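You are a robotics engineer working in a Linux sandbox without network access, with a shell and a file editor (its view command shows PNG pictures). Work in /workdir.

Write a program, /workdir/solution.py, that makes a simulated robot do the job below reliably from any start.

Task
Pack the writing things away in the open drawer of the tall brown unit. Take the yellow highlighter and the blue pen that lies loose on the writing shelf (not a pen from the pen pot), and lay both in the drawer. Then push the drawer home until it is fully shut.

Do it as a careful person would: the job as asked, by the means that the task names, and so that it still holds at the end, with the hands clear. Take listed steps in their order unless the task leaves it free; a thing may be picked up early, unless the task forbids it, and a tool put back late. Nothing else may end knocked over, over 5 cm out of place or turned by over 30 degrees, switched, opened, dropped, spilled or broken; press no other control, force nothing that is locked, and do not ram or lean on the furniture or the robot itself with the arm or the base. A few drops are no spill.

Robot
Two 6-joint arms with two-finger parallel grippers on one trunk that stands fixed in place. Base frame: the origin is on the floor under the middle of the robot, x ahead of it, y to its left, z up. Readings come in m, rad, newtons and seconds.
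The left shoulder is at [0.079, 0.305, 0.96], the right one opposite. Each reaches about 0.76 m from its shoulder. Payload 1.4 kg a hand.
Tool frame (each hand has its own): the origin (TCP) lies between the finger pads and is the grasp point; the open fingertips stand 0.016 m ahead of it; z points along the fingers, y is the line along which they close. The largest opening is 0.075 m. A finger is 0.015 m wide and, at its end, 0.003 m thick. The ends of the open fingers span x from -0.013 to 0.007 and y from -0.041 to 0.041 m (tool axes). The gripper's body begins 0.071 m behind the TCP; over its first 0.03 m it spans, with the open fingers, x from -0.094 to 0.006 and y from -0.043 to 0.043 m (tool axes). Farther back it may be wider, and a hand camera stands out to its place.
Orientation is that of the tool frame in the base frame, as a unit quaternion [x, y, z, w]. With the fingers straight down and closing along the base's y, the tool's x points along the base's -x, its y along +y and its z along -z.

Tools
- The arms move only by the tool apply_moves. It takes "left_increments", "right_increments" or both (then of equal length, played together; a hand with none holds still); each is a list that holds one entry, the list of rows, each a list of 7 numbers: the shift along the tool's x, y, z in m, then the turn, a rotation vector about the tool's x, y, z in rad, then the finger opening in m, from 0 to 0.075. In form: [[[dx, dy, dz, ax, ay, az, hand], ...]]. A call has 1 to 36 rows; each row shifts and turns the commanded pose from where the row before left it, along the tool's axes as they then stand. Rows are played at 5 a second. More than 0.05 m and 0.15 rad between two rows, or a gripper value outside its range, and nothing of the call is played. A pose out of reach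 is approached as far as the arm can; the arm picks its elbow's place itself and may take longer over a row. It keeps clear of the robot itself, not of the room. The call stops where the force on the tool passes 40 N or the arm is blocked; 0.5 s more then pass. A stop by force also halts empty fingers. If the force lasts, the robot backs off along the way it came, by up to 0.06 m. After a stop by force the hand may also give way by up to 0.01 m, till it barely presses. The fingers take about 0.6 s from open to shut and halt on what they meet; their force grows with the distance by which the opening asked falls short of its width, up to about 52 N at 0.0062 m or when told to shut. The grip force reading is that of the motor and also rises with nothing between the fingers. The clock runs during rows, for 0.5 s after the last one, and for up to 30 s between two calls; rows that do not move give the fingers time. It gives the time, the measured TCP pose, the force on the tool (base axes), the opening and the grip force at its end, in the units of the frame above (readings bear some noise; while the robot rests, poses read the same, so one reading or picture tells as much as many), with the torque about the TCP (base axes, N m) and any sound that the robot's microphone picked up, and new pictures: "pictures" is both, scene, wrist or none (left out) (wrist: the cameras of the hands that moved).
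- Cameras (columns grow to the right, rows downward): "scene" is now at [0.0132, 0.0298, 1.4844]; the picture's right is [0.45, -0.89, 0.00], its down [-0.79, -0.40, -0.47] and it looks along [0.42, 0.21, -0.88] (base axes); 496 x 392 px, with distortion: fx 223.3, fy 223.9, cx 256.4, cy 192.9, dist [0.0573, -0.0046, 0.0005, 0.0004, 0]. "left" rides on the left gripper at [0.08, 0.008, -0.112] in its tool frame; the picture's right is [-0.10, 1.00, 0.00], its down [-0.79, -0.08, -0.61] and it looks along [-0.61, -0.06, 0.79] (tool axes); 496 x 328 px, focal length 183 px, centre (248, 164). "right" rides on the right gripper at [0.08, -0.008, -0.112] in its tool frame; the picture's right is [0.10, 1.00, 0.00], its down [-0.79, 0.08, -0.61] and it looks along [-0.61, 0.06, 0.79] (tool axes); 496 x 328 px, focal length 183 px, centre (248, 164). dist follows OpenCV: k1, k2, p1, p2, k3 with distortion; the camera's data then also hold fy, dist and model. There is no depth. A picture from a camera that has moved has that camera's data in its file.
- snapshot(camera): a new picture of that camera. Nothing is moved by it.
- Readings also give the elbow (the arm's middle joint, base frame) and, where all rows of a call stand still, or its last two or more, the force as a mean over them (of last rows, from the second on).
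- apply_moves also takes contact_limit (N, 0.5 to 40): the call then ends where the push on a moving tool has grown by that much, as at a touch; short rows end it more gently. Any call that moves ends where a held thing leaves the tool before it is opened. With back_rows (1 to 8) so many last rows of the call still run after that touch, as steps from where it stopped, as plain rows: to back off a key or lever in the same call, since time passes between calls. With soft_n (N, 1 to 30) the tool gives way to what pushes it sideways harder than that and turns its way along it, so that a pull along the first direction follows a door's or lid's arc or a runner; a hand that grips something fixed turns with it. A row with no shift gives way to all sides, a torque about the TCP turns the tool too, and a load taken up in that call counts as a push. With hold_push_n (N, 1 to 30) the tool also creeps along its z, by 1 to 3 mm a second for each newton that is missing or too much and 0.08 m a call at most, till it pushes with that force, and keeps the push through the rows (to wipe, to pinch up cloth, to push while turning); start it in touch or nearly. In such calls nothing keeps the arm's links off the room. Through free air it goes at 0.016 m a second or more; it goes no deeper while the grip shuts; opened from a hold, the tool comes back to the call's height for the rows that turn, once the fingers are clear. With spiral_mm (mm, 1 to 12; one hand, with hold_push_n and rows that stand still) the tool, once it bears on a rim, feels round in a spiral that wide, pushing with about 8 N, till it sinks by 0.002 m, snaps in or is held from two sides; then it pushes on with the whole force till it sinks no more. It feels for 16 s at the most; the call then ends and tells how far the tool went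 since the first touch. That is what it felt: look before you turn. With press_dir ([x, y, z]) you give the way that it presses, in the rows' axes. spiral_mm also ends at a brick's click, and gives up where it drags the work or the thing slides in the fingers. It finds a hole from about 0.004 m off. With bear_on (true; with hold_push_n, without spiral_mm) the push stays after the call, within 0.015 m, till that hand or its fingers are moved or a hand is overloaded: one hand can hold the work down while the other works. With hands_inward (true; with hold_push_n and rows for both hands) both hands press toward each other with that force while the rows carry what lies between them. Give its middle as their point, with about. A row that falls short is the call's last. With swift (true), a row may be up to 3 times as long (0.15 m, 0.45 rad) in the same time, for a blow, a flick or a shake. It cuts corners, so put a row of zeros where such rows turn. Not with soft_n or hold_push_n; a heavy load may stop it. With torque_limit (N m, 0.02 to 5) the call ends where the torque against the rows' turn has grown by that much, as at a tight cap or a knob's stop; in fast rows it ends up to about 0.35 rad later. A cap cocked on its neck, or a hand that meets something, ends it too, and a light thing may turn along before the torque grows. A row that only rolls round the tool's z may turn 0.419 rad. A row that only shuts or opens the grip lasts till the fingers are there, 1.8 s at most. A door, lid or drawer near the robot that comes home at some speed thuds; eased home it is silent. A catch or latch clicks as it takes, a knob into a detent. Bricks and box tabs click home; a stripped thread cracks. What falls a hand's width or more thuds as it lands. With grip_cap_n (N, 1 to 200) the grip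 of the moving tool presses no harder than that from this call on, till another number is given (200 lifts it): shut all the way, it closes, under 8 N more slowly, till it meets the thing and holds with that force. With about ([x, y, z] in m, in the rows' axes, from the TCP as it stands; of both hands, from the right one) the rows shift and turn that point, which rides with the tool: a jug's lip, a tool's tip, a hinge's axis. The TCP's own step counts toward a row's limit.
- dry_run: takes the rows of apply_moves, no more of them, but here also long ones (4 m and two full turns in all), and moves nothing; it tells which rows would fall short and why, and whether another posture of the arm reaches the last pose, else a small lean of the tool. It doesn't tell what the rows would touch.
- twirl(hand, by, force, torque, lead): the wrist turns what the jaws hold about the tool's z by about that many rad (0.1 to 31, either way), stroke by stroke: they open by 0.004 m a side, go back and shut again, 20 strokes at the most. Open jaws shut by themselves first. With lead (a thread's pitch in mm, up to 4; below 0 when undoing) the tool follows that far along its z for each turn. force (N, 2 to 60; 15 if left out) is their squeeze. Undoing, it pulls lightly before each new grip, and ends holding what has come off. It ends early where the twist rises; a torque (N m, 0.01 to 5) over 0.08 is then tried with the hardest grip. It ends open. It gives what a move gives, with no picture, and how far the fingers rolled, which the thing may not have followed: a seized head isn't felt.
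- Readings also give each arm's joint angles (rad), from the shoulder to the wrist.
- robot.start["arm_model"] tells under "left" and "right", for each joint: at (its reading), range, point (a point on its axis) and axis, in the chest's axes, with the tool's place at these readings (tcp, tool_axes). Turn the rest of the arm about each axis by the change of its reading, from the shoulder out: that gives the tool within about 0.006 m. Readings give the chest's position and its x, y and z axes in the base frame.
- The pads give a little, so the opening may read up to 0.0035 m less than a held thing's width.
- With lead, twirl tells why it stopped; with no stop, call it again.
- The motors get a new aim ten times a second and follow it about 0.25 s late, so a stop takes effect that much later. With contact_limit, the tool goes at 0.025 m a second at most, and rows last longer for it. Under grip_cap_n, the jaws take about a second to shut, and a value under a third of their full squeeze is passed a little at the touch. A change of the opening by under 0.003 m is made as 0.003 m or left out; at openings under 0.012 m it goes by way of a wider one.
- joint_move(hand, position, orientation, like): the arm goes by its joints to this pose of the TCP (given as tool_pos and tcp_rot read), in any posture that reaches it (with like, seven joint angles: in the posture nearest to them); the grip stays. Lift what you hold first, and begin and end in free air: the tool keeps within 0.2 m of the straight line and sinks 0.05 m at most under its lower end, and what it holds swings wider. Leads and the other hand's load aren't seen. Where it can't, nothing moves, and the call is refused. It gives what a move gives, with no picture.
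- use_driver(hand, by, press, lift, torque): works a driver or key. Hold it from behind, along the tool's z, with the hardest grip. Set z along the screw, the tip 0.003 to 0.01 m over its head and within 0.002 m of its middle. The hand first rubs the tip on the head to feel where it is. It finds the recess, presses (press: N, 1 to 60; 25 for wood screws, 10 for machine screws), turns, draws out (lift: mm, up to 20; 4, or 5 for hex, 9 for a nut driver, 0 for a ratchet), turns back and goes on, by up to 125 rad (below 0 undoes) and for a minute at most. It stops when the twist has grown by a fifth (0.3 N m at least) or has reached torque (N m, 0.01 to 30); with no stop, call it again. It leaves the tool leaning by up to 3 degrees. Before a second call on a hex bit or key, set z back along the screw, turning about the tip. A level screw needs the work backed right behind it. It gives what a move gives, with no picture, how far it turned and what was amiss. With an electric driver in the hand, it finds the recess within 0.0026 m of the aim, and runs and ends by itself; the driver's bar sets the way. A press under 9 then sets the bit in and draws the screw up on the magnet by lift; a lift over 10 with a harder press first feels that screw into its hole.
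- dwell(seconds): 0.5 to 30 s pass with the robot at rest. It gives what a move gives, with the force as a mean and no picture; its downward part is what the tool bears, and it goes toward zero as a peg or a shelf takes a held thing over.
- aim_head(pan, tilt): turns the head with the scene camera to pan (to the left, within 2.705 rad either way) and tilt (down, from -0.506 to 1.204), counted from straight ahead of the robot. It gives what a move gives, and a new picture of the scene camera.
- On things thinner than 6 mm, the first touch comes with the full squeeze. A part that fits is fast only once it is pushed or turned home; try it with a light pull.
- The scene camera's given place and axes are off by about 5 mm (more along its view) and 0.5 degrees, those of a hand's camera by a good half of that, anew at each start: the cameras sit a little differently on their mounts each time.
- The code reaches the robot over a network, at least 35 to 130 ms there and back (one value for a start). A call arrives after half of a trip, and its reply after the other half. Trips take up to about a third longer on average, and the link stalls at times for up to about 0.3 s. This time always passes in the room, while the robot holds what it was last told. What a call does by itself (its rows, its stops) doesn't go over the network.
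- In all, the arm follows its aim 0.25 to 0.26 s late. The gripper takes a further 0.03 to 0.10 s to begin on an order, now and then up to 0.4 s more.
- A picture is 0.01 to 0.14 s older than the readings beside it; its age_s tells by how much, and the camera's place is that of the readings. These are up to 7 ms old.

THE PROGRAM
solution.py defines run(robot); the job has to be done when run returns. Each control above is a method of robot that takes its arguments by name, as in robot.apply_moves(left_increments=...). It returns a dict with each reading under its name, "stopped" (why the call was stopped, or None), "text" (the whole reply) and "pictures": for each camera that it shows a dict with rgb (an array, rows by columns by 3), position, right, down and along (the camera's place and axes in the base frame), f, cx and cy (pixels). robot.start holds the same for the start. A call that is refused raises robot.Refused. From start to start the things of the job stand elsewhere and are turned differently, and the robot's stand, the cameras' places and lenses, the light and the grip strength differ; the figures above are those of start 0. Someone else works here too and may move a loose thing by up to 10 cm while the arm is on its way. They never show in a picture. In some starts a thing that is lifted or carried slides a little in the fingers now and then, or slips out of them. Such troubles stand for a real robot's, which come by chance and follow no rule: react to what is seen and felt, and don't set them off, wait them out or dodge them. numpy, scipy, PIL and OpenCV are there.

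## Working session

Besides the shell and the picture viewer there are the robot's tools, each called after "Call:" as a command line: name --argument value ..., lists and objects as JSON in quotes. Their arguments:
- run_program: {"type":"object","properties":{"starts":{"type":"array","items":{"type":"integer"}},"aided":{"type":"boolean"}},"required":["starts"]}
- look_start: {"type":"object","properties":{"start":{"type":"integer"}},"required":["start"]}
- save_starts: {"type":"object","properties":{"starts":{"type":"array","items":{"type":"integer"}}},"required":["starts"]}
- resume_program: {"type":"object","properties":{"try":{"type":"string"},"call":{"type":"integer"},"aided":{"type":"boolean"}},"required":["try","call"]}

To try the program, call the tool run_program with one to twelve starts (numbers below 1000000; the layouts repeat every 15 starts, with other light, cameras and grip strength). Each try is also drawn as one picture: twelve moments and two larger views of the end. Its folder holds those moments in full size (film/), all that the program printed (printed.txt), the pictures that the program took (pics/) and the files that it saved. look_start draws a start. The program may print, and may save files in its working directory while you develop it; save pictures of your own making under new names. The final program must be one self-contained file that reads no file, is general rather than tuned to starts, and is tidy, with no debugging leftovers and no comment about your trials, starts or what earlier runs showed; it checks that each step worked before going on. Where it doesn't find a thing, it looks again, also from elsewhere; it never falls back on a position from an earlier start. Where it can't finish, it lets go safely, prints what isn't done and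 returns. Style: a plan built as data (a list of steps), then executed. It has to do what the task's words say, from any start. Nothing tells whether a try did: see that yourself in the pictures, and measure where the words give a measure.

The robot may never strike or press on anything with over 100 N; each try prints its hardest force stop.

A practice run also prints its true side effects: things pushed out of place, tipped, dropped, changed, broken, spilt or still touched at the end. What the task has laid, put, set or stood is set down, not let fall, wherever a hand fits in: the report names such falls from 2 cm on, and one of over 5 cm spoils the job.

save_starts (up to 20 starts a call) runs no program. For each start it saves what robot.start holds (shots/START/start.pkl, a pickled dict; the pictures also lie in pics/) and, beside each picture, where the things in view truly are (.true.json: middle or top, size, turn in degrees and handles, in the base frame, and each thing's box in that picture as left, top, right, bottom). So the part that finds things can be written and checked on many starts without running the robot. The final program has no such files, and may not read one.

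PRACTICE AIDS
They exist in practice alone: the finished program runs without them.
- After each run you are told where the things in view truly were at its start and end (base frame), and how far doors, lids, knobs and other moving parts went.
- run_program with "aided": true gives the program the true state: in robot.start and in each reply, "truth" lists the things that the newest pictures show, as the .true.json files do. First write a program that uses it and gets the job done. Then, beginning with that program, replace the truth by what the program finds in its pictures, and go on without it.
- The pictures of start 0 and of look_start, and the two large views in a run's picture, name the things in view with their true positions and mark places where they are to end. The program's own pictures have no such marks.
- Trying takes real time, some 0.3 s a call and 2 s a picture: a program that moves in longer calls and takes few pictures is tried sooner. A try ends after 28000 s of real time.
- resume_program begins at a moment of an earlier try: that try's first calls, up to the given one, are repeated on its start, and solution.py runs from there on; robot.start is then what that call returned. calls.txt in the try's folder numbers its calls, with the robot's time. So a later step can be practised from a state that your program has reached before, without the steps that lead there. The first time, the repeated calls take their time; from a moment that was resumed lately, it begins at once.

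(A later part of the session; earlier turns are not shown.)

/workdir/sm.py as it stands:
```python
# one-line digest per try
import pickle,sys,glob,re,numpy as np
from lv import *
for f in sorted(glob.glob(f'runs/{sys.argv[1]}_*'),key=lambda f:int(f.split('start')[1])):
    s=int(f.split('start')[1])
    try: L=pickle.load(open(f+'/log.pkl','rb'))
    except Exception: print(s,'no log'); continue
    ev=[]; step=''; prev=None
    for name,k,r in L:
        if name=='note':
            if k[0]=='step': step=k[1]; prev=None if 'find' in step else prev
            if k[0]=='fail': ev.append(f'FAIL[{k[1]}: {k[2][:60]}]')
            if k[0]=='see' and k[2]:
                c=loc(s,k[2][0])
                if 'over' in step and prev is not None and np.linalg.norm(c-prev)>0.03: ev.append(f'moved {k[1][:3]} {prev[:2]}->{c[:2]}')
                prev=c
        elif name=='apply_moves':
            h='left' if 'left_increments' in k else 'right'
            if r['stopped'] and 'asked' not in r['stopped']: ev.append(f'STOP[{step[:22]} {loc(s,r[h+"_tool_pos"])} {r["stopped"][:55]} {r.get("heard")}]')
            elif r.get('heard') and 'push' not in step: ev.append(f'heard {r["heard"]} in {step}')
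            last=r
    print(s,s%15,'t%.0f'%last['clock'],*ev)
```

Call:
run_program --starts '[27,23,15,17,18,20,21,24,25,26,28,30]'

```text
start 27: the program ran to its end; ended at 199 s after 88 calls; force stops 0; side effects: none; picture: runs/014_start27/film.png
truly, at the start (base frame, m): pen middle [0.32, 0.526, 0.725], turned -37.0 degrees; desk unit drawer1 top [0.673, 0.138, 0.733], turned -45.0 degrees; highlighter middle [0.495, 0.481, 0.751], turned 45.0 degrees; desk unit bottom drawer middle [0.633, 0.099, 0.756], slid to 0.2 (shut 0.0, open 0.3); envelope middle [0.51, 0.116, 0.735], turned -47.0 degrees; stoneware mug middle [0.411, 0.586, 0.787], turned -30.0 degrees; envelope middle [0.554, 0.511, 0.741], turned 136.0 degrees; envelope middle [0.554, 0.513, 0.742], turned 142.0 degrees; booklet middle [0.552, 0.514, 0.737], turned 136.0 degrees; booklet middle [0.545, 0.515, 0.729], turned 132.0 degrees; envelope middle [0.551, 0.504, 0.725], turned 139.0 degrees; envelope middle [0.609, 0.213, 0.733], turned -44.0 degrees; envelope middle [0.554, 0.513, 0.732], turned 142.0 degrees; booklet middle [0.548, 0.519, 0.722], turned 135.0 degrees; envelope middle [0.644, -0.021, 0.734], turned -44.0 degrees; crumpled wrapper middle [0.678, 0.158, 1.151], turned -45.0 degrees
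truly, at the end (base frame, m): pen middle [0.674, 0.256, 0.741], turned 127.0 degrees; highlighter middle [0.742, 0.309, 0.742], turned -49.0 degrees; desk unit bottom drawer middle [0.775, 0.24, 0.756], slid to 0.0 (shut 0.0, open 0.3); faceted glass middle [0.332, 0.693, 0.782], turned 45.0 degrees; stoneware mug middle [0.411, 0.586, 0.787], turned -30.0 degrees; booklet middle [0.239, 0.832, 0.786], turned -38.0 degrees; booklet middle [0.239, 0.834, 0.782], turned -38.0 degrees; letter middle [0.241, 0.848, 0.789], its own corners [[0.08, 0.764, 0.789], [0.267, 0.669, 0.789], [0.401, 0.933, 0.786], [0.215, 1.028, 0.785]], 100% lying open; booklet middle [0.23, 0.85, 0.727], turned -47.0 degrees; pen middle [0.414, 0.768, 0.795], turned -17.0 degrees; pencil middle [0.45, 0.729, 0.809], turned 106.0 degrees; marker pen middle [0.428, 0.75, 0.791], turned 152.0 degrees; letter tray middle [0.234, 0.848, 0.747], turned -45.0 degrees
truly, parts that move: desk unit bottom drawer slides from 0 (shut) to 300 (open) mm: 200 at the start, -0 to 200.3 on the way, 0 at the end; desk unit second drawer slides from 0 (shut) to 300 (open) mm: 0 at the start, 0 to 0 on the way, 0 at the end; desk unit top drawer slides from 0 (shut) to 300 (open) mm: 0 at the start, 0 to 0 on the way, 0 at the end
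Done: the highlighter and the pen lie in the drawer, and it is shut.

start 23: the program ran to its end; ended at 180 s after 86 calls; force stops 0; side effects: none; picture: runs/014_start23/film.png
truly, at the start (base frame, m): pen middle [0.13, 0.487, 0.725], turned 141.0 degrees; desk unit drawer1 top [0.532, 0.068, 0.733], turned -45.0 degrees; highlighter middle [0.354, 0.41, 0.751], turned 45.0 degrees; desk unit bottom drawer middle [0.492, 0.028, 0.756], slid to 0.2 (shut 0.0, open 0.3); faceted glass middle [0.191, 0.622, 0.782], turned 45.0 degrees; booklet middle [0.097, 0.761, 0.786], turned -38.0 degrees; booklet middle [0.098, 0.763, 0.782], turned -38.0 degrees; letter middle [0.099, 0.778, 0.789], its own corners [[-0.062, 0.693, 0.789], [0.125, 0.598, 0.789], [0.26, 0.862, 0.786], [0.073, 0.958, 0.785]], 100% lying open; envelope middle [0.369, 0.045, 0.735], turned -47.0 degrees; booklet middle [0.089, 0.78, 0.774], turned -45.0 degrees; booklet middle [0.089, 0.773, 0.763], turned -44.0 degrees; pen middle [0.273, 0.697, 0.795], turned -17.0 degrees; magazine middle [0.089, 0.775, 0.754], turned -47.0 degrees; booklet middle [0.091, 0.774, 0.745], turned -44.0 degrees; pencil middle [0.292, 0.72, 0.809], turned -75.0 degrees; marker pen middle [0.287, 0.679, 0.791], turned 152.0 degrees
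truly, at the end (base frame, m): pen middle [0.569, 0.16, 0.741], turned -48.0 degrees; highlighter middle [0.603, 0.245, 0.742], turned -48.0 degrees; desk unit bottom drawer middle [0.633, 0.169, 0.756], slid to -0.0 (shut 0.0, open 0.3); faceted glass middle [0.191, 0.622, 0.782], turned 45.0 degrees; stoneware mug middle [0.269, 0.515, 0.787], turned -30.0 degrees; pencil middle [0.308, 0.659, 0.809], turned 106.0 degrees; pen middle [0.273, 0.697, 0.795], turned -17.0 degrees; booklet middle [0.097, 0.761, 0.786], turned -38.0 degrees; marker pen middle [0.287, 0.679, 0.791], turned 152.0 degrees; letter middle [0.099, 0.778, 0.789], its own corners [[-0.062, 0.693, 0.789], [0.125, 0.598, 0.789], [0.26, 0.862, 0.786], [0.073, 0.958, 0.785]], 100% lying open; pencil middle [0.292, 0.72, 0.809], turned -75.0 degrees; booklet middle [0.089, 0.773, 0.763], turned -44.0 degrees; pen middle [0.328, 0.683, 0.795], turned 164.0 degrees; pen pot middle [0.3, 0.689, 0.769], turned 45.0 degrees; magazine middle [0.089, 0.775, 0.754], turned -47.0 degrees; pen middle [0.321, 0.708, 0.795], turned -134.0 degrees
truly, parts that move: desk unit bottom drawer slides from 0 (shut) to 300 (open) mm: 200 at the start, -0 to 200.6 on the way, -0 at the end; desk unit second drawer slides from 0 (shut) to 300 (open) mm: 0 at the start, 0 to 0 on the way, 0 at the end; desk unit top drawer slides from 0 (shut) to 300 (open) mm: 0 at the start, 0 to 0 on the way, 0 at the end
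Done: the highlighter and the pen lie in the drawer, and it is shut.

start 15: the program ran to its end; ended at 170 s after 85 calls; force stops 0; side effects: none; picture: runs/014_start15/film.png
truly, at the start (base frame, m): pen middle [0.243, 0.523, 0.725], turned -34.0 degrees; desk unit drawer1 top [0.602, 0.138, 0.733], turned -45.0 degrees; highlighter middle [0.424, 0.481, 0.751], turned 45.0 degrees; desk unit bottom drawer middle [0.563, 0.099, 0.756], slid to 0.2 (shut 0.0, open 0.3); stoneware mug middle [0.34, 0.586, 0.787], turned -30.0 degrees; envelope middle [0.483, 0.511, 0.741], turned 136.0 degrees; envelope middle [0.483, 0.513, 0.742], turned 142.0 degrees; booklet middle [0.481, 0.514, 0.737], turned 136.0 degrees; booklet middle [0.474, 0.515, 0.729], turned 132.0 degrees; envelope middle [0.483, 0.513, 0.732], turned 142.0 degrees; envelope middle [0.48, 0.504, 0.725], turned 139.0 degrees; booklet middle [0.477, 0.52, 0.722], turned 135.0 degrees; envelope middle [0.439, 0.116, 0.735], turned -47.0 degrees; envelope middle [0.538, 0.213, 0.733], turned -44.0 degrees; wallet middle [0.453, 0.665, 0.729], turned 55.0 degrees; envelope middle [0.573, -0.021, 0.734], turned -44.0 degrees
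truly, at the end (base frame, m): pen middle [0.651, 0.226, 0.741], turned -42.0 degrees; highlighter middle [0.67, 0.309, 0.742], turned -39.0 degrees; desk unit bottom drawer middle [0.704, 0.24, 0.756], slid to -0.0 (shut 0.0, open 0.3); faceted glass middle [0.262, 0.693, 0.782], turned 45.0 degrees; stoneware mug middle [0.34, 0.586, 0.787], turned -30.0 degrees; booklet middle [0.168, 0.832, 0.786], turned -38.0 degrees; booklet middle [0.169, 0.834, 0.782], turned -38.0 degrees; pencil middle [0.379, 0.729, 0.809], turned 106.0 degrees; letter middle [0.17, 0.849, 0.789], its own corners [[0.009, 0.764, 0.789], [0.196, 0.669, 0.789], [0.331, 0.933, 0.786], [0.144, 1.028, 0.785]], 100% lying open; pen middle [0.344, 0.768, 0.795], turned -17.0 degrees; booklet middle [0.159, 0.844, 0.763], turned -44.0 degrees; marker pen middle [0.357, 0.75, 0.791], turned 152.0 degrees; pencil middle [0.362, 0.791, 0.809], turned -75.0 degrees; pen middle [0.399, 0.754, 0.795], turned 164.0 degrees; pen pot middle [0.371, 0.76, 0.769], turned 45.0 degrees; letter tray middle [0.163, 0.848, 0.747], turned -45.0 degrees
truly, parts that move: desk unit bottom drawer slides from 0 (shut) to 300 (open) mm: 200 at the start, -0 to 200.3 on the way, -0 at the end; desk unit second drawer slides from 0 (shut) to 300 (open) mm: 0 at the start, 0 to 0 on the way, 0 at the end; desk unit top drawer slides from 0 (shut) to 300 (open) mm: 0 at the start, 0 to 0 on the way, 0 at the end
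Done: the highlighter and the pen lie in the drawer, and it is shut.

start 17: the program ran to its end; ended at 171 s after 85 calls; force stops 0; side effects: none; picture: runs/014_start17/film.png
truly, at the start (base frame, m): pen middle [0.255, 0.435, 0.725], turned 137.0 degrees; desk unit drawer1 top [0.602, 0.068, 0.733], turned -45.0 degrees; highlighter middle [0.424, 0.41, 0.751], turned 45.0 degrees; desk unit bottom drawer middle [0.563, 0.028, 0.756], slid to 0.2 (shut 0.0, open 0.3); envelope middle [0.439, 0.045, 0.735], turned -47.0 degrees; stoneware mug middle [0.34, 0.515, 0.787], turned -30.0 degrees; envelope middle [0.483, 0.441, 0.741], turned 136.0 degrees; envelope middle [0.483, 0.443, 0.742], turned 142.0 degrees; booklet middle [0.481, 0.444, 0.737], turned 136.0 degrees; booklet middle [0.474, 0.445, 0.729], turned 132.0 degrees; envelope middle [0.48, 0.434, 0.725], turned 139.0 degrees; envelope middle [0.483, 0.442, 0.732], turned 142.0 degrees; booklet middle [0.477, 0.449, 0.722], turned 135.0 degrees; envelope middle [0.538, 0.142, 0.733], turned -44.0 degrees; crumpled wrapper middle [0.607, 0.087, 1.151], turned -45.0 degrees; envelope middle [0.573, -0.092, 0.734], turned -44.0 degrees
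truly, at the end (base frame, m): pen middle [0.594, 0.208, 0.74], turned 129.0 degrees; highlighter middle [0.632, 0.237, 0.741], turned -48.0 degrees; desk unit bottom drawer middle [0.704, 0.169, 0.756], slid to 0.0 (shut 0.0, open 0.3); faceted glass middle [0.262, 0.622, 0.782], turned 45.0 degrees; stoneware mug middle [0.34, 0.515, 0.787], turned -30.0 degrees; booklet middle [0.168, 0.761, 0.786], turned -38.0 degrees; booklet middle [0.168, 0.763, 0.782], turned -38.0 degrees; letter middle [0.17, 0.778, 0.789], its own corners [[0.009, 0.693, 0.789], [0.196, 0.598, 0.789], [0.331, 0.862, 0.786], [0.144, 0.958, 0.785]], 100% lying open; booklet middle [0.159, 0.773, 0.763], turned -44.0 degrees; pen middle [0.344, 0.697, 0.795], turned -17.0 degrees; magazine middle [0.159, 0.775, 0.754], turned -47.0 degrees; pencil middle [0.379, 0.659, 0.809], turned 106.0 degrees; booklet middle [0.161, 0.774, 0.745], turned -44.0 degrees; marker pen middle [0.357, 0.679, 0.791], turned 152.0 degrees; magazine middle [0.155, 0.774, 0.736], turned -44.0 degrees; booklet middle [0.159, 0.779, 0.727], turned -47.0 degrees
truly, parts that move: desk unit bottom drawer slides from 0 (shut) to 300 (open) mm: 200 at the start, -0 to 200.1 on the way, 0 at the end; desk unit second drawer slides from 0 (shut) to 300 (open) mm: 0 at the start, 0 to 0 on the way, 0 at the end; desk unit top drawer slides from 0 (shut) to 300 (open) mm: 0 at the start, 0 to 0 on the way, 0 at the end
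Done: the highlighter and the pen lie in the drawer, and it is shut.

start 18: the program ran to its end; ended at 182 s after 85 calls; force stops 0; side effects: none; picture: runs/014_start18/film.png
truly, at the start (base frame, m): pen middle [0.204, 0.47, 0.725], turned -46.0 degrees; desk unit drawer1 top [0.602, 0.068, 0.733], turned -45.0 degrees; highlighter middle [0.424, 0.41, 0.751], turned 45.0 degrees; desk unit bottom drawer middle [0.563, 0.028, 0.756], slid to 0.2 (shut 0.0, open 0.3); envelope middle [0.439, 0.045, 0.735], turned -47.0 degrees; stoneware mug middle [0.34, 0.515, 0.787], turned -30.0 degrees; envelope middle [0.538, 0.142, 0.733], turned -44.0 degrees; envelope middle [0.573, -0.092, 0.734], turned -44.0 degrees; envelope middle [0.575, -0.089, 0.733], turned -47.0 degrees; envelope middle [0.483, 0.44, 0.741], turned 136.0 degrees; envelope middle [0.483, 0.443, 0.742], turned 142.0 degrees; booklet middle [0.481, 0.443, 0.737], turned 136.0 degrees; booklet middle [0.474, 0.444, 0.729], turned 132.0 degrees; envelope middle [0.483, 0.442, 0.732], turned 142.0 degrees; envelope middle [0.48, 0.433, 0.725], turned 139.0 degrees; crumpled wrapper middle [0.607, 0.087, 1.151], turned -45.0 degrees
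truly, at the end (base frame, m): pen middle [0.619, 0.163, 0.741], turned -44.0 degrees; highlighter middle [0.629, 0.215, 0.744], turned -45.0 degrees; desk unit bottom drawer middle [0.704, 0.169, 0.756], slid to 0.0 (shut 0.0, open 0.3); faceted glass middle [0.262, 0.622, 0.782], turned 45.0 degrees; stoneware mug middle [0.34, 0.515, 0.787], turned -30.0 degrees; booklet middle [0.168, 0.761, 0.786], turned -38.0 degrees; booklet middle [0.169, 0.763, 0.782], turned -38.0 degrees; letter middle [0.17, 0.778, 0.789], its own corners [[0.009, 0.693, 0.789], [0.196, 0.598, 0.789], [0.331, 0.862, 0.786], [0.144, 0.958, 0.785]], 100% lying open; pen middle [0.344, 0.697, 0.795], turned -17.0 degrees; pencil middle [0.379, 0.659, 0.809], turned 106.0 degrees; marker pen middle [0.357, 0.679, 0.791], turned 152.0 degrees; booklet middle [0.159, 0.779, 0.727], turned -47.0 degrees; letter tray middle [0.163, 0.778, 0.747], turned -45.0 degrees; pencil middle [0.362, 0.72, 0.809], turned -75.0 degrees; pen pot middle [0.371, 0.689, 0.769], turned 45.0 degrees; pen middle [0.399, 0.683, 0.795], turned 164.0 degrees
truly, parts that move: desk unit bottom drawer slides from 0 (shut) to 300 (open) mm: 200 at the start, 0 to 200.2 on the way, 0 at the end; desk unit second drawer slides from 0 (shut) to 300 (open) mm: 0 at the start, 0 to 0 on the way, 0 at the end; desk unit top drawer slides from 0 (shut) to 300 (open) mm: 0 at the start, 0 to 0 on the way, 0 at the end
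Done: the highlighter and the pen lie in the drawer, and it is shut.

start 20: the program ran to its end; ended at 419 s after 219 calls; force stops 0; side effects: none; picture: runs/014_start20/film.png
truly, at the start (base frame, m): pen middle [0.279, 0.467, 0.725], turned -38.0 degrees; desk unit drawer1 top [0.638, 0.103, 0.733], turned -45.0 degrees; highlighter middle [0.46, 0.445, 0.751], turned 45.0 degrees; desk unit bottom drawer middle [0.598, 0.063, 0.756], slid to 0.2 (shut 0.0, open 0.3); envelope middle [0.475, 0.08, 0.735], turned -47.0 degrees; stoneware mug middle [0.375, 0.55, 0.787], turned -30.0 degrees; envelope middle [0.518, 0.476, 0.741], turned 136.0 degrees; envelope middle [0.519, 0.478, 0.742], turned 142.0 degrees; booklet middle [0.516, 0.479, 0.737], turned 136.0 degrees; booklet middle [0.509, 0.48, 0.729], turned 132.0 degrees; envelope middle [0.516, 0.469, 0.725], turned 139.0 degrees; envelope middle [0.518, 0.478, 0.732], turned 142.0 degrees; booklet middle [0.512, 0.484, 0.722], turned 135.0 degrees; envelope middle [0.574, 0.177, 0.733], turned -44.0 degrees; envelope middle [0.608, -0.056, 0.734], turned -44.0 degrees; faceted glass middle [0.297, 0.658, 0.782], turned 45.0 degrees
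truly, at the end (base frame, m): pen middle [0.642, 0.248, 0.74], turned 134.0 degrees; highlighter middle [0.679, 0.272, 0.741], turned -44.0 degrees; desk unit bottom drawer middle [0.739, 0.205, 0.756], slid to 0.0 (shut 0.0, open 0.3); faceted glass middle [0.297, 0.658, 0.782], turned 45.0 degrees; stoneware mug middle [0.375, 0.55, 0.787], turned -30.0 degrees; booklet middle [0.203, 0.796, 0.786], turned -38.0 degrees; booklet middle [0.204, 0.798, 0.782], turned -38.0 degrees; letter middle [0.205, 0.813, 0.789], its own corners [[0.044, 0.729, 0.789], [0.231, 0.633, 0.789], [0.366, 0.898, 0.786], [0.179, 0.993, 0.785]], 100% lying open; booklet middle [0.195, 0.809, 0.763], turned -44.0 degrees; magazine middle [0.19, 0.809, 0.736], turned -44.0 degrees; pencil middle [0.414, 0.694, 0.809], turned 106.0 degrees; pen middle [0.379, 0.733, 0.795], turned -17.0 degrees; marker pen middle [0.393, 0.714, 0.791], turned 152.0 degrees; booklet middle [0.195, 0.815, 0.727], turned -47.0 degrees; letter tray middle [0.198, 0.813, 0.747], turned -45.0 degrees; pencil middle [0.398, 0.756, 0.809], turned -75.0 degrees
truly, parts that move: desk unit bottom drawer slides from 0 (shut) to 300 (open) mm: 200 at the start, -0 to 200.9 on the way, 0 at the end; desk unit second drawer slides from 0 (shut) to 300 (open) mm: 0 at the start, 0 to 0 on the way, 0 at the end; desk unit top drawer slides from 0 (shut) to 300 (open) mm: 0 at the start, 0 to 0 on the way, 0 at the end
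Could not pick up the highlighter: the fingers did not keep hold of the highlighter.
Could not pick up the highlighter: the fingers did not keep hold of the highlighter.
Could not carry the pen to the drawer: the left arm did not arrive (stopped in row 9 (left hand): the arm was blocked (forearm on something outside); the commanded pose is now the measured one).
Could not carry the pen to the drawer: the left arm did not arrive (stopped in row 9 (left hand): the arm was blocked; the commanded pose is now the measured one).
Could not carry the pen to the drawer: the left arm did not arrive (stopped in row 10 (left hand): the arm was blocked (forearm on something outside); the commanded pose is now the measured one).
Done: the highlighter and the pen lie in the drawer, and it is shut.

start 21: the program ran to its end; ended at 168 s after 85 calls; force stops 0; side effects: none; picture: runs/014_start21/film.png
truly, at the start (base frame, m): pen middle [0.269, 0.404, 0.725], turned -39.0 degrees; desk unit drawer1 top [0.602, 0.068, 0.733], turned -45.0 degrees; highlighter middle [0.424, 0.41, 0.751], turned 45.0 degrees; desk unit bottom drawer middle [0.563, 0.028, 0.756], slid to 0.2 (shut 0.0, open 0.3); stoneware mug middle [0.34, 0.515, 0.787], turned -30.0 degrees; envelope middle [0.483, 0.44, 0.741], turned 136.0 degrees; envelope middle [0.483, 0.443, 0.742], turned 142.0 degrees; booklet middle [0.481, 0.443, 0.737], turned 136.0 degrees; booklet middle [0.474, 0.444, 0.729], turned 132.0 degrees; envelope middle [0.483, 0.442, 0.732], turned 142.0 degrees; envelope middle [0.48, 0.433, 0.725], turned 139.0 degrees; booklet middle [0.477, 0.449, 0.722], turned 135.0 degrees; envelope middle [0.439, 0.045, 0.735], turned -47.0 degrees; wallet middle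 [0.453, 0.594, 0.729], turned 55.0 degrees; pencil middle [0.379, 0.659, 0.809], turned 106.0 degrees; envelope middle [0.538, 0.142, 0.733], turned -44.0 degrees
truly, at the end (base frame, m): pen middle [0.644, 0.157, 0.741], turned -43.0 degrees; highlighter middle [0.683, 0.223, 0.742], turned -42.0 degrees; desk unit bottom drawer middle [0.704, 0.169, 0.756], slid to 0.0 (shut 0.0, open 0.3); faceted glass middle [0.262, 0.622, 0.782], turned 45.0 degrees; stoneware mug middle [0.34, 0.515, 0.787], turned -30.0 degrees; booklet middle [0.168, 0.761, 0.786], turned -38.0 degrees; booklet middle [0.169, 0.763, 0.782], turned -38.0 degrees; letter middle [0.17, 0.778, 0.789], its own corners [[0.009, 0.693, 0.789], [0.196, 0.598, 0.789], [0.331, 0.862, 0.786], [0.144, 0.958, 0.785]], 100% lying open; booklet middle [0.159, 0.773, 0.763], turned -44.0 degrees; magazine middle [0.155, 0.774, 0.736], turned -44.0 degrees; pen middle [0.344, 0.697, 0.795], turned -17.0 degrees; booklet middle [0.159, 0.779, 0.727], turned -47.0 degrees; pencil middle [0.379, 0.659, 0.809], turned 106.0 degrees; marker pen middle [0.357, 0.679, 0.791], turned 152.0 degrees; letter tray middle [0.163, 0.778, 0.747], turned -45.0 degrees; pencil middle [0.362, 0.72, 0.809], turned -75.0 degrees
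truly, parts that move: desk unit bottom drawer slides from 0 (shut) to 300 (open) mm: 200 at the start, -0 to 200.3 on the way, 0 at the end; desk unit second drawer slides from 0 (shut) to 300 (open) mm: 0 at the start, 0 to 0 on the way, 0 at the end; desk unit top drawer slides from 0 (shut) to 300 (open) mm: 0 at the start, 0 to 0 on the way, 0 at the end
Done: the highlighter and the pen lie in the drawer, and it is shut.

start 24: the program ran to its end; ended at 165 s after 85 calls; force stops 0; side effects: none; picture: runs/014_start24/film.png
truly, at the start (base frame, m): pen middle [0.268, 0.489, 0.725], turned -45.0 degrees; desk unit drawer1 top [0.638, 0.103, 0.733], turned -45.0 degrees; highlighter middle [0.46, 0.445, 0.751], turned 45.0 degrees; desk unit bottom drawer middle [0.598, 0.063, 0.756], slid to 0.2 (shut 0.0, open 0.3); envelope middle [0.475, 0.08, 0.735], turned -47.0 degrees; stoneware mug middle [0.375, 0.55, 0.787], turned -30.0 degrees; envelope middle [0.574, 0.177, 0.733], turned -44.0 degrees; envelope middle [0.608, -0.056, 0.734], turned -44.0 degrees; envelope middle [0.518, 0.476, 0.741], turned 136.0 degrees; envelope middle [0.519, 0.478, 0.742], turned 142.0 degrees; booklet middle [0.516, 0.479, 0.737], turned 136.0 degrees; booklet middle [0.509, 0.48, 0.729], turned 132.0 degrees; envelope middle [0.516, 0.469, 0.725], turned 139.0 degrees; envelope middle [0.518, 0.478, 0.732], turned 142.0 degrees; booklet middle [0.512, 0.484, 0.722], turned 135.0 degrees; faceted glass middle [0.297, 0.658, 0.782], turned 45.0 degrees
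truly, at the end (base frame, m): pen middle [0.675, 0.2, 0.741], turned -46.0 degrees; highlighter middle [0.707, 0.267, 0.742], turned -43.0 degrees; desk unit bottom drawer middle [0.739, 0.205, 0.756], slid to 0.0 (shut 0.0, open 0.3); faceted glass middle [0.297, 0.658, 0.782], turned 45.0 degrees; booklet middle [0.203, 0.796, 0.786], turned -38.0 degrees; stoneware mug middle [0.375, 0.55, 0.787], turned -30.0 degrees; booklet middle [0.204, 0.798, 0.782], turned -38.0 degrees; letter middle [0.205, 0.813, 0.789], its own corners [[0.044, 0.729, 0.789], [0.231, 0.633, 0.789], [0.366, 0.898, 0.786], [0.179, 0.993, 0.785]], 100% lying open; booklet middle [0.195, 0.815, 0.727], turned -47.0 degrees; pen middle [0.379, 0.733, 0.795], turned -17.0 degrees; letter tray middle [0.198, 0.813, 0.747], turned -45.0 degrees; pencil middle [0.414, 0.694, 0.809], turned 106.0 degrees; marker pen middle [0.393, 0.714, 0.791], turned 152.0 degrees; pencil middle [0.398, 0.756, 0.809], turned -75.0 degrees; pen pot middle [0.406, 0.725, 0.769], turned 45.0 degrees; pen middle [0.434, 0.718, 0.795], turned 164.0 degrees
truly, parts that move: desk unit bottom drawer slides from 0 (shut) to 300 (open) mm: 200 at the start, -0 to 200.2 on the way, 0 at the end; desk unit second drawer slides from 0 (shut) to 300 (open) mm: 0 at the start, 0 to 0 on the way, 0 at the end; desk unit top drawer slides from 0 (shut) to 300 (open) mm: 0 at the start, 0 to 0 on the way, 0 at the end
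Done: the highlighter and the pen lie in the drawer, and it is shut.

start 25: the program ran to its end; ended at 169 s after 85 calls; force stops 0; side effects: none; picture: runs/014_start25/film.png
truly, at the start (base frame, m): pen middle [0.211, 0.482, 0.725], turned 135.0 degrees; desk unit drawer1 top [0.602, 0.068, 0.733], turned -45.0 degrees; highlighter middle [0.424, 0.41, 0.751], turned 45.0 degrees; desk unit bottom drawer middle [0.563, 0.028, 0.756], slid to 0.2 (shut 0.0, open 0.3); envelope middle [0.439, 0.045, 0.735], turned -47.0 degrees; stoneware mug middle [0.34, 0.515, 0.787], turned -30.0 degrees; envelope middle [0.483, 0.44, 0.741], turned 136.0 degrees; envelope middle [0.483, 0.443, 0.742], turned 142.0 degrees; booklet middle [0.481, 0.443, 0.737], turned 136.0 degrees; booklet middle [0.474, 0.444, 0.729], turned 132.0 degrees; envelope middle [0.48, 0.433, 0.725], turned 139.0 degrees; envelope middle [0.483, 0.442, 0.732], turned 142.0 degrees; envelope middle [0.538, 0.142, 0.733], turned -44.0 degrees; booklet middle [0.477, 0.449, 0.722], turned 135.0 degrees; envelope middle [0.573, -0.092, 0.734], turned -44.0 degrees; envelope middle [0.575, -0.089, 0.733], turned -47.0 degrees
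truly, at the end (base frame, m): pen middle [0.627, 0.192, 0.74], turned 134.0 degrees; highlighter middle [0.645, 0.22, 0.741], turned -48.0 degrees; desk unit bottom drawer middle [0.704, 0.169, 0.756], slid to 0.0 (shut 0.0, open 0.3); faceted glass middle [0.262, 0.622, 0.782], turned 45.0 degrees; stoneware mug middle [0.34, 0.515, 0.787], turned -30.0 degrees; booklet middle [0.168, 0.761, 0.786], turned -38.0 degrees; booklet middle [0.169, 0.763, 0.782], turned -38.0 degrees; letter middle [0.17, 0.778, 0.789], its own corners [[0.009, 0.693, 0.789], [0.196, 0.598, 0.789], [0.331, 0.862, 0.786], [0.144, 0.958, 0.785]], 100% lying open; booklet middle [0.159, 0.773, 0.763], turned -44.0 degrees; pen middle [0.344, 0.697, 0.795], turned -17.0 degrees; pencil middle [0.379, 0.659, 0.809], turned 106.0 degrees; marker pen middle [0.357, 0.679, 0.791], turned 152.0 degrees; magazine middle [0.155, 0.774, 0.736], turned -44.0 degrees; booklet middle [0.159, 0.779, 0.727], turned -47.0 degrees; pencil middle [0.362, 0.72, 0.809], turned -75.0 degrees; letter tray middle [0.163, 0.778, 0.747], turned -45.0 degrees
truly, parts that move: desk unit bottom drawer slides from 0 (shut) to 300 (open) mm: 200 at the start, 0 to 200.1 on the way, 0 at the end; desk unit second drawer slides from 0 (shut) to 300 (open) mm: 0 at the start, 0 to 0 on the way, 0 at the end; desk unit top drawer slides from 0 (shut) to 300 (open) mm: 0 at the start, 0 to 0 on the way, 0 at the end
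Done: the highlighter and the pen lie in the drawer, and it is shut.

start 26: the program ran to its end; ended at 163 s after 84 calls; force stops 0; side effects: none; picture: runs/014_start26/film.png
truly, at the start (base frame, m): pen middle [0.319, 0.374, 0.725], turned 138.0 degrees; desk unit drawer1 top [0.602, 0.068, 0.733], turned -45.0 degrees; highlighter middle [0.424, 0.41, 0.751], turned 45.0 degrees; desk unit bottom drawer middle [0.563, 0.028, 0.756], slid to 0.2 (shut 0.0, open 0.3); envelope middle [0.439, 0.045, 0.735], turned -47.0 degrees; stoneware mug middle [0.34, 0.515, 0.787], turned -30.0 degrees; envelope middle [0.573, -0.092, 0.734], turned -44.0 degrees; envelope middle [0.575, -0.089, 0.733], turned -47.0 degrees; envelope middle [0.483, 0.44, 0.741], turned 136.0 degrees; envelope middle [0.483, 0.443, 0.742], turned 142.0 degrees; booklet middle [0.481, 0.443, 0.737], turned 136.0 degrees; booklet middle [0.474, 0.444, 0.729], turned 132.0 degrees; envelope middle [0.483, 0.442, 0.732], turned 142.0 degrees; envelope middle [0.48, 0.433, 0.725], turned 139.0 degrees; booklet middle [0.477, 0.449, 0.722], turned 135.0 degrees; envelope middle [0.538, 0.142, 0.733], turned -44.0 degrees
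truly, at the end (base frame, m): pen middle [0.607, 0.194, 0.74], turned 132.0 degrees; highlighter middle [0.645, 0.218, 0.741], turned -48.0 degrees; desk unit bottom drawer middle [0.704, 0.169, 0.756], slid to 0.0 (shut 0.0, open 0.3); faceted glass middle [0.262, 0.622, 0.782], turned 45.0 degrees; stoneware mug middle [0.34, 0.515, 0.787], turned -30.0 degrees; booklet middle [0.168, 0.761, 0.786], turned -38.0 degrees; booklet middle [0.169, 0.763, 0.782], turned -38.0 degrees; letter middle [0.17, 0.778, 0.789], its own corners [[0.009, 0.693, 0.789], [0.196, 0.598, 0.789], [0.331, 0.862, 0.786], [0.144, 0.958, 0.785]], 100% lying open; booklet middle [0.159, 0.773, 0.763], turned -44.0 degrees; pen middle [0.344, 0.697, 0.795], turned -17.0 degrees; pencil middle [0.379, 0.659, 0.809], turned 106.0 degrees; magazine middle [0.155, 0.774, 0.736], turned -44.0 degrees; marker pen middle [0.357, 0.679, 0.791], turned 152.0 degrees; booklet middle [0.159, 0.779, 0.727], turned -47.0 degrees; pencil middle [0.362, 0.72, 0.809], turned -75.0 degrees; letter tray middle [0.163, 0.778, 0.747], turned -45.0 degrees
truly, parts that move: desk unit bottom drawer slides from 0 (shut) to 300 (open) mm: 200 at the start, 0 to 200.2 on the way, 0 at the end; desk unit second drawer slides from 0 (shut) to 300 (open) mm: 0 at the start, 0 to 0 on the way, 0 at the end; desk unit top drawer slides from 0 (shut) to 300 (open) mm: 0 at the start, 0 to 0 on the way, 0 at the end
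Done: the highlighter and the pen lie in the drawer, and it is shut.

start 28: the program ran to its end; ended at 170 s after 87 calls; force stops 0; side effects: none; picture: runs/014_start28/film.png
truly, at the start (base frame, m): pen middle [0.238, 0.584, 0.725], turned -48.0 degrees; desk unit drawer1 top [0.602, 0.209, 0.733], turned -45.0 degrees; highlighter middle [0.424, 0.551, 0.751], turned 45.0 degrees; desk unit bottom drawer middle [0.563, 0.169, 0.756], slid to 0.2 (shut 0.0, open 0.3); envelope middle [0.439, 0.186, 0.735], turned -47.0 degrees; envelope middle [0.538, 0.283, 0.733], turned -44.0 degrees; envelope middle [0.573, 0.05, 0.734], turned -44.0 degrees; envelope middle [0.575, 0.053, 0.733], turned -47.0 degrees; crumpled wrapper middle [0.607, 0.229, 1.151], turned -45.0 degrees; stoneware mug middle [0.34, 0.656, 0.787], turned -30.0 degrees; envelope middle [0.483, 0.582, 0.741], turned 136.0 degrees; envelope middle [0.484, 0.584, 0.742], turned 142.0 degrees; envelope middle [0.48, 0.575, 0.725], turned 139.0 degrees; booklet middle [0.481, 0.585, 0.737], turned 136.0 degrees; booklet middle [0.474, 0.586, 0.729], turned 132.0 degrees; envelope middle [0.483, 0.584, 0.732], turned 142.0 degrees
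truly, at the end (base frame, m): pen middle [0.636, 0.3, 0.741], turned -44.0 degrees; highlighter middle [0.639, 0.369, 0.741], turned -46.0 degrees; desk unit bottom drawer middle [0.704, 0.311, 0.756], slid to 0.0 (shut 0.0, open 0.3); stoneware mug middle [0.34, 0.656, 0.787], turned -30.0 degrees; faceted glass middle [0.262, 0.764, 0.782], turned 45.0 degrees; pencil middle [0.379, 0.8, 0.809], turned 106.0 degrees; booklet middle [0.168, 0.902, 0.786], turned -38.0 degrees; booklet middle [0.169, 0.904, 0.782], turned -38.0 degrees; pen middle [0.344, 0.839, 0.795], turned -17.0 degrees; marker pen middle [0.357, 0.821, 0.791], turned 152.0 degrees; letter middle [0.17, 0.919, 0.789], its own corners [[0.009, 0.835, 0.789], [0.196, 0.739, 0.789], [0.331, 1.004, 0.786], [0.144, 1.099, 0.785]], 100% lying open; booklet middle [0.16, 0.915, 0.763], turned -44.0 degrees; booklet middle [0.475, 0.587, 0.729], turned 132.0 degrees; booklet middle [0.482, 0.586, 0.737], turned 136.0 degrees; grey coat middle [0.474, -0.5, 0.631], its own corners [[0.393, -1.114, 0.46], [1.039, -0.445, 0.538], [0.56, 0.054, 0.495], [-0.119, -0.595, 0.421]], 72% lying open
truly, parts that move: desk unit bottom drawer slides from 0 (shut) to 300 (open) mm: 200 at the start, -0 to 200.2 on the way, 0 at the end; desk unit second drawer slides from 0 (shut) to 300 (open) mm: 0 at the start, 0 to 0 on the way, 0 at the end; desk unit top drawer slides from 0 (shut) to 300 (open) mm: 0 at the start, 0 to 0 on the way, 0 at the end
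Done: the highlighter and the pen lie in the drawer, and it is shut.

start 30: the program ran to its end; ended at 168 s after 84 calls; force stops 0; side effects: none; picture: runs/014_start30/film.png
truly, at the start (base frame, m): pen middle [0.243, 0.523, 0.725], turned -34.0 degrees; desk unit drawer1 top [0.602, 0.138, 0.733], turned -45.0 degrees; highlighter middle [0.424, 0.481, 0.751], turned 45.0 degrees; desk unit bottom drawer middle [0.563, 0.099, 0.756], slid to 0.2 (shut 0.0, open 0.3); envelope middle [0.439, 0.116, 0.735], turned -47.0 degrees; envelope middle [0.573, -0.021, 0.734], turned -44.0 degrees; envelope middle [0.575, -0.018, 0.733], turned -47.0 degrees; envelope middle [0.538, 0.213, 0.733], turned -44.0 degrees; stoneware mug middle [0.34, 0.586, 0.787], turned -30.0 degrees; crumpled wrapper middle [0.607, 0.158, 1.151], turned -45.0 degrees; envelope middle [0.483, 0.511, 0.741], turned 136.0 degrees; envelope middle [0.483, 0.513, 0.742], turned 142.0 degrees; booklet middle [0.481, 0.514, 0.737], turned 136.0 degrees; envelope middle [0.48, 0.504, 0.725], turned 139.0 degrees; booklet middle [0.474, 0.515, 0.729], turned 132.0 degrees; envelope middle [0.483, 0.513, 0.732], turned 142.0 degrees
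truly, at the end (base frame, m): pen middle [0.654, 0.21, 0.741], turned -42.0 degrees; highlighter middle [0.675, 0.301, 0.742], turned -41.0 degrees; desk unit bottom drawer middle [0.704, 0.24, 0.756], slid to 0.0 (shut 0.0, open 0.3); faceted glass middle [0.262, 0.693, 0.782], turned 45.0 degrees; stoneware mug middle [0.34, 0.586, 0.787], turned -30.0 degrees; booklet middle [0.168, 0.832, 0.786], turned -38.0 degrees; booklet middle [0.169, 0.834, 0.782], turned -38.0 degrees; letter middle [0.17, 0.849, 0.789], its own corners [[0.009, 0.764, 0.789], [0.196, 0.669, 0.789], [0.331, 0.933, 0.786], [0.144, 1.028, 0.785]], 100% lying open; pencil middle [0.379, 0.729, 0.809], turned 106.0 degrees; pen middle [0.344, 0.768, 0.795], turned -17.0 degrees; booklet middle [0.159, 0.844, 0.763], turned -44.0 degrees; marker pen middle [0.357, 0.75, 0.791], turned 152.0 degrees; pencil middle [0.362, 0.791, 0.809], turned -75.0 degrees; pen middle [0.399, 0.754, 0.795], turned 164.0 degrees; pen pot middle [0.371, 0.76, 0.769], turned 45.0 degrees; letter tray middle [0.163, 0.848, 0.747], turned -45.0 degrees
truly, parts that move: desk unit bottom drawer slides from 0 (shut) to 300 (open) mm: 200 at the start, 0 to 200.3 on the way, 0 at the end; desk unit top drawer slides from 0 (shut) to 300 (open) mm: 0 at the start, 0 to 0 on the way, 0 at the end; desk unit second drawer slides from 0 (shut) to 300 (open) mm: 0 at the start, 0 to 0 on the way, 0 at the end
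Done: the highlighter and the pen lie in the drawer, and it is shut.
```

```bash
cd /workdir && python3 sm.py 014 | cut -c1-700; python3 lv.py 014_start20 'measure|pick|carry|over the pen' 75 | grep -v touch | cut -c1-190
```

```text
15 0 t169
17 2 t170
18 3 t181
20 5 t418 STOP[pick up the highlighte [0.153 0.374 0.808] stopped in row 7 (left hand): the held thing left the t None] FAIL[pick up the highlighter: the fingers did not keep hold of the highlighter] STOP[pick up the highlighte [0.154 0.375 0.816] stopped in row 7 (left hand): the held thing left the t None] FAIL[pick up the highlighter: the fingers did not keep hold of the highlighter] STOP[carry the pen to the d [-0.084  0.326  0.863] stopped in row 9 (left hand): the arm was blocked (fore None] FAIL[carry the pen to the drawer: the left arm did not arrive (stopped in row 9 (left hand): t] STOP[carry the pen to the d [-0.093  0.328  0.864] stopped in row 9 (left hand): the arm was blocked;
21 6 t166
23 8 t179
24 9 t164
25 10 t168
26 11 t162
27 12 t198
28 13 t169
30 0 t167
== measure the drawer
   room [0.008 0.004 0.   ] 45.0 gap 0.190 mug [0.156 0.52  0.72 ]
== pick up the highlighter
20 l t26 rows 2 [0.156 0.372 0.779] head 45 lean -0 pitch 10 w 0.0384 F [-1.4, 0.0, 1.4]   
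   see highlighter [0.15  0.374 0.753] ang 44 L 0.119 W 0.015 c 0.48
24 l t33 rows 1 [0.154 0.373 0.762] head 45 lean 0 pitch 9 w 0.0382 F [1.8, 1.7, -0.1]   
25 l t35 rows 4 [0.156 0.372 0.762] head 45 lean -0 pitch 10 w 0.0158 F [3.9, 2.4, 0.6]   
26 l t37 rows 7 [0.153 0.374 0.808] head 45 lean 0 pitch 9 w 0.0000 F [-0.5, -0.1, -1.0]  stopped in row 7 (left hand): the held thing left the tool; the commanded pose is now the  
27 l t39 rows 4 [0.153 0.374 0.808] head 45 lean 0 pitch 9 w 0.0381 F [-0.3, -0.8, 0.0]   
   ('fail', 'pick up the highlighter', 'the fingers did not keep hold of the highlighter')
== pick up the highlighter
41 l t59 rows 2 [0.157 0.374 0.78 ] head 44 lean 0 pitch 10 w 0.0381 F [-1.5, -0.2, 1.3]   
   see highlighter [0.149 0.377 0.754] ang 44 L 0.118 W 0.015 c 0.49
45 l t66 rows 1 [0.156 0.374 0.762] head 44 lean -0 pitch 10 w 0.0381 F [-0.5, -0.3, -1.0]   
46 l t68 rows 4 [0.156 0.374 0.762] head 44 lean 0 pitch 10 w 0.0158 F [-1.1, -0.2, -0.6]   
47 l t70 rows 7 [0.154 0.375 0.816] head 44 lean 0 pitch 9 w 0.0000 F [0.9, -0.5, 0.5]  stopped in row 7 (left hand): the held thing left the tool; the commanded pose is now the  
48 l t72 rows 4 [0.154 0.375 0.816] head 44 lean 0 pitch 9 w 0.0381 F [0.3, -0.5, -0.5]   
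   ('fail', 'pick up the highlighter', 'the fingers did not keep hold of the highlighter')
== pick up the highlighter
62 l t91 rows 2 [0.156 0.378 0.778] head 44 lean 0 pitch 10 w 0.0381 F [-2.5, -0.8, 0.5]   
   see highlighter [0.152 0.379 0.753] ang 44 L 0.119 W 0.015 c 0.49
66 l t98 rows 1 [0.153 0.378 0.762] head 44 lean 0 pitch 9 w 0.0381 F [4.3, 2.6, 0.2]   
67 l t100 rows 4 [0.153 0.378 0.762] head 44 lean 0 pitch 9 w 0.0158 F [0.6, 0.3, -0.8]   
68 l t102 rows 7 [0.151 0.379 0.818] head 44 lean 1 pitch 8 w 0.0158 F [-3.9, -1.2, -0.7]   
== carry the highlighter to the drawer
70 l t106 rows 14 [0.076 0.4   0.829] head 1 lean 1 pitch 10 w 0.0157 F [4.2, 1.8, -1.6]   
72 l t114 rows 17 [-0.085  0.066  0.888] head -48 lean 14 pitch 11 w 0.0157 F [-8.8, 6.6, -1.9]   
   see highlighter [-0.081  0.065  0.88 ] ang 134 L 0.125 W 0.016 c 0.45
== bring the hand over the pen
87 l t147 rows 15 [0.022 0.54  0.89 ] head -39 lean 1 pitch 10 w 0.0317 F [-1.0, 0.3, 1.4]   
   see pen [0.041 0.547 0.738] ang 142 L 0.080 W 0.008 c 0.48
90 l t150 rows 6 [0.04  0.548 0.825] head -38 lean 6 pitch 10 w 0.0317 F [1.2, -0.9, 1.7]   
   see pen [0.038 0.551 0.738] ang 143 L 0.080 W 0.008 c 0.47
93 l t153 rows 4 [0.037 0.556 0.785] head -37 lean 6 pitch 10 w 0.0317 F [0.0, -0.5, 1.6]   
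   see pen [0.035 0.552 0.738] ang 143 L 0.080 W 0.008 c 0.47
== pick up the pen
96 l t157 rows 5 [0.031 0.556 0.778] head -37 lean 3 pitch 9 w 0.0317 F [-0.8, -2.1, 0.8]   
   see pen [0.032 0.55  0.732] ang 142 L 0.081 W 0.009 c 0.42
99 l t162 rows 1 [0.032 0.558 0.741] head -37 lean 2 pitch 9 w 0.0317 F [1.4, 1.2, 0.4]   
100 l t163 rows 4 [0.032 0.558 0.741] head -37 lean 2 pitch 9 w 0.0102 F [0.9, 0.1, -0.1]   
101 l t166 rows 9 [0.028 0.558 0.821] head -37 lean 2 pitch 9 w 0.0102 F [0.9, -1.2, -2.3]   
== carry the pen to the drawer
103 l t170 rows 12 [0.077 0.412 0.832] head -38 lean 1 pitch 9 w 0.0102 F [-3.6, -1.0, 0.3]   
105 l t176 rows 15 [-0.084  0.326  0.863] head -52 lean -2 pitch 1 w 0.0102 F [-1.2, 1.0, -0.4]  stopped in row 9 (left hand): the arm was blocked (forearm on something outside); the comm 
   ('fail', 'carry the pen to the drawer', 'the left arm did not arrive (stopped in row 9 (left hand): the arm was blocked (forearm on something outside); the commanded pose is now the measu
== bring the hand over the pen
115 l t197 rows 14 [0.032 0.54  0.892] head -38 lean 1 pitch 9 w 0.0322 F [-0.3, -0.2, 2.0]   
   see pen [0.05  0.546 0.738] ang 141 L 0.081 W 0.007 c 0.39
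118 l t201 rows 6 [0.049 0.548 0.825] head -39 lean 12 pitch 10 w 0.0322 F [-0.2, 0.6, 0.9]   
   see pen [0.047 0.547 0.738] ang 141 L 0.081 W 0.007 c 0.43
121 l t204 rows 5 [0.037 0.552 0.781] head -39 lean 9 pitch 10 w 0.0322 F [-1.4, -3.1, 1.6]   
   see pen [0.043 0.549 0.738] ang 141 L 0.081 W 0.007 c 0.45
== pick up the pen
124 l t208 rows 6 [0.045 0.553 0.781] head -39 lean 6 pitch 10 w 0.0322 F [-2.6, -3.9, 1.3]   
   see pen [0.047 0.551 0.735] ang 320 L 0.080 W 0.007 c 0.48
129 l t216 rows 1 [0.046 0.552 0.744] head -38 lean 6 pitch 10 w 0.0322 F [-0.3, 0.7, -0.5]   
130 l t218 rows 4 [0.046 0.553 0.744] head -38 lean 6 pitch 10 w 0.0090 F [-0.2, -1.0, 0.5]   
131 l t220 rows 9 [0.042 0.552 0.821] head -38 lean 5 pitch 10 w 0.0090 F [-0.3, -0.1, -2.5]   
== carry the pen to the drawer
133 l t225 rows 12 [0.077 0.408 0.832] head -40 lean 1 pitch 9 w 0.0090 F [-6.4, -1.0, -0.2]   
135 l t231 rows 15 [-0.093  0.328  0.864] head -44 lean -4 pitch 1 w 0.0090 F [-1.7, 1.6, -0.1]  stopped in row 9 (left hand): the arm was blocked; the commanded pose is now the measured  
   ('fail', 'carry the pen to the drawer', 'the left arm did not arrive (stopped in row 9 (left hand): the arm was blocked; the commanded pose is now the measured one)')
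== bring the hand over the pen
146 l t254 rows 14 [0.039 0.54  0.891] head -36 lean 4 pitch 9 w 0.0318 F [-0.9, 0.2, 0.7]   
   see pen [0.059 0.545 0.738] ang 319 L 0.081 W 0.006 c 0.40
```

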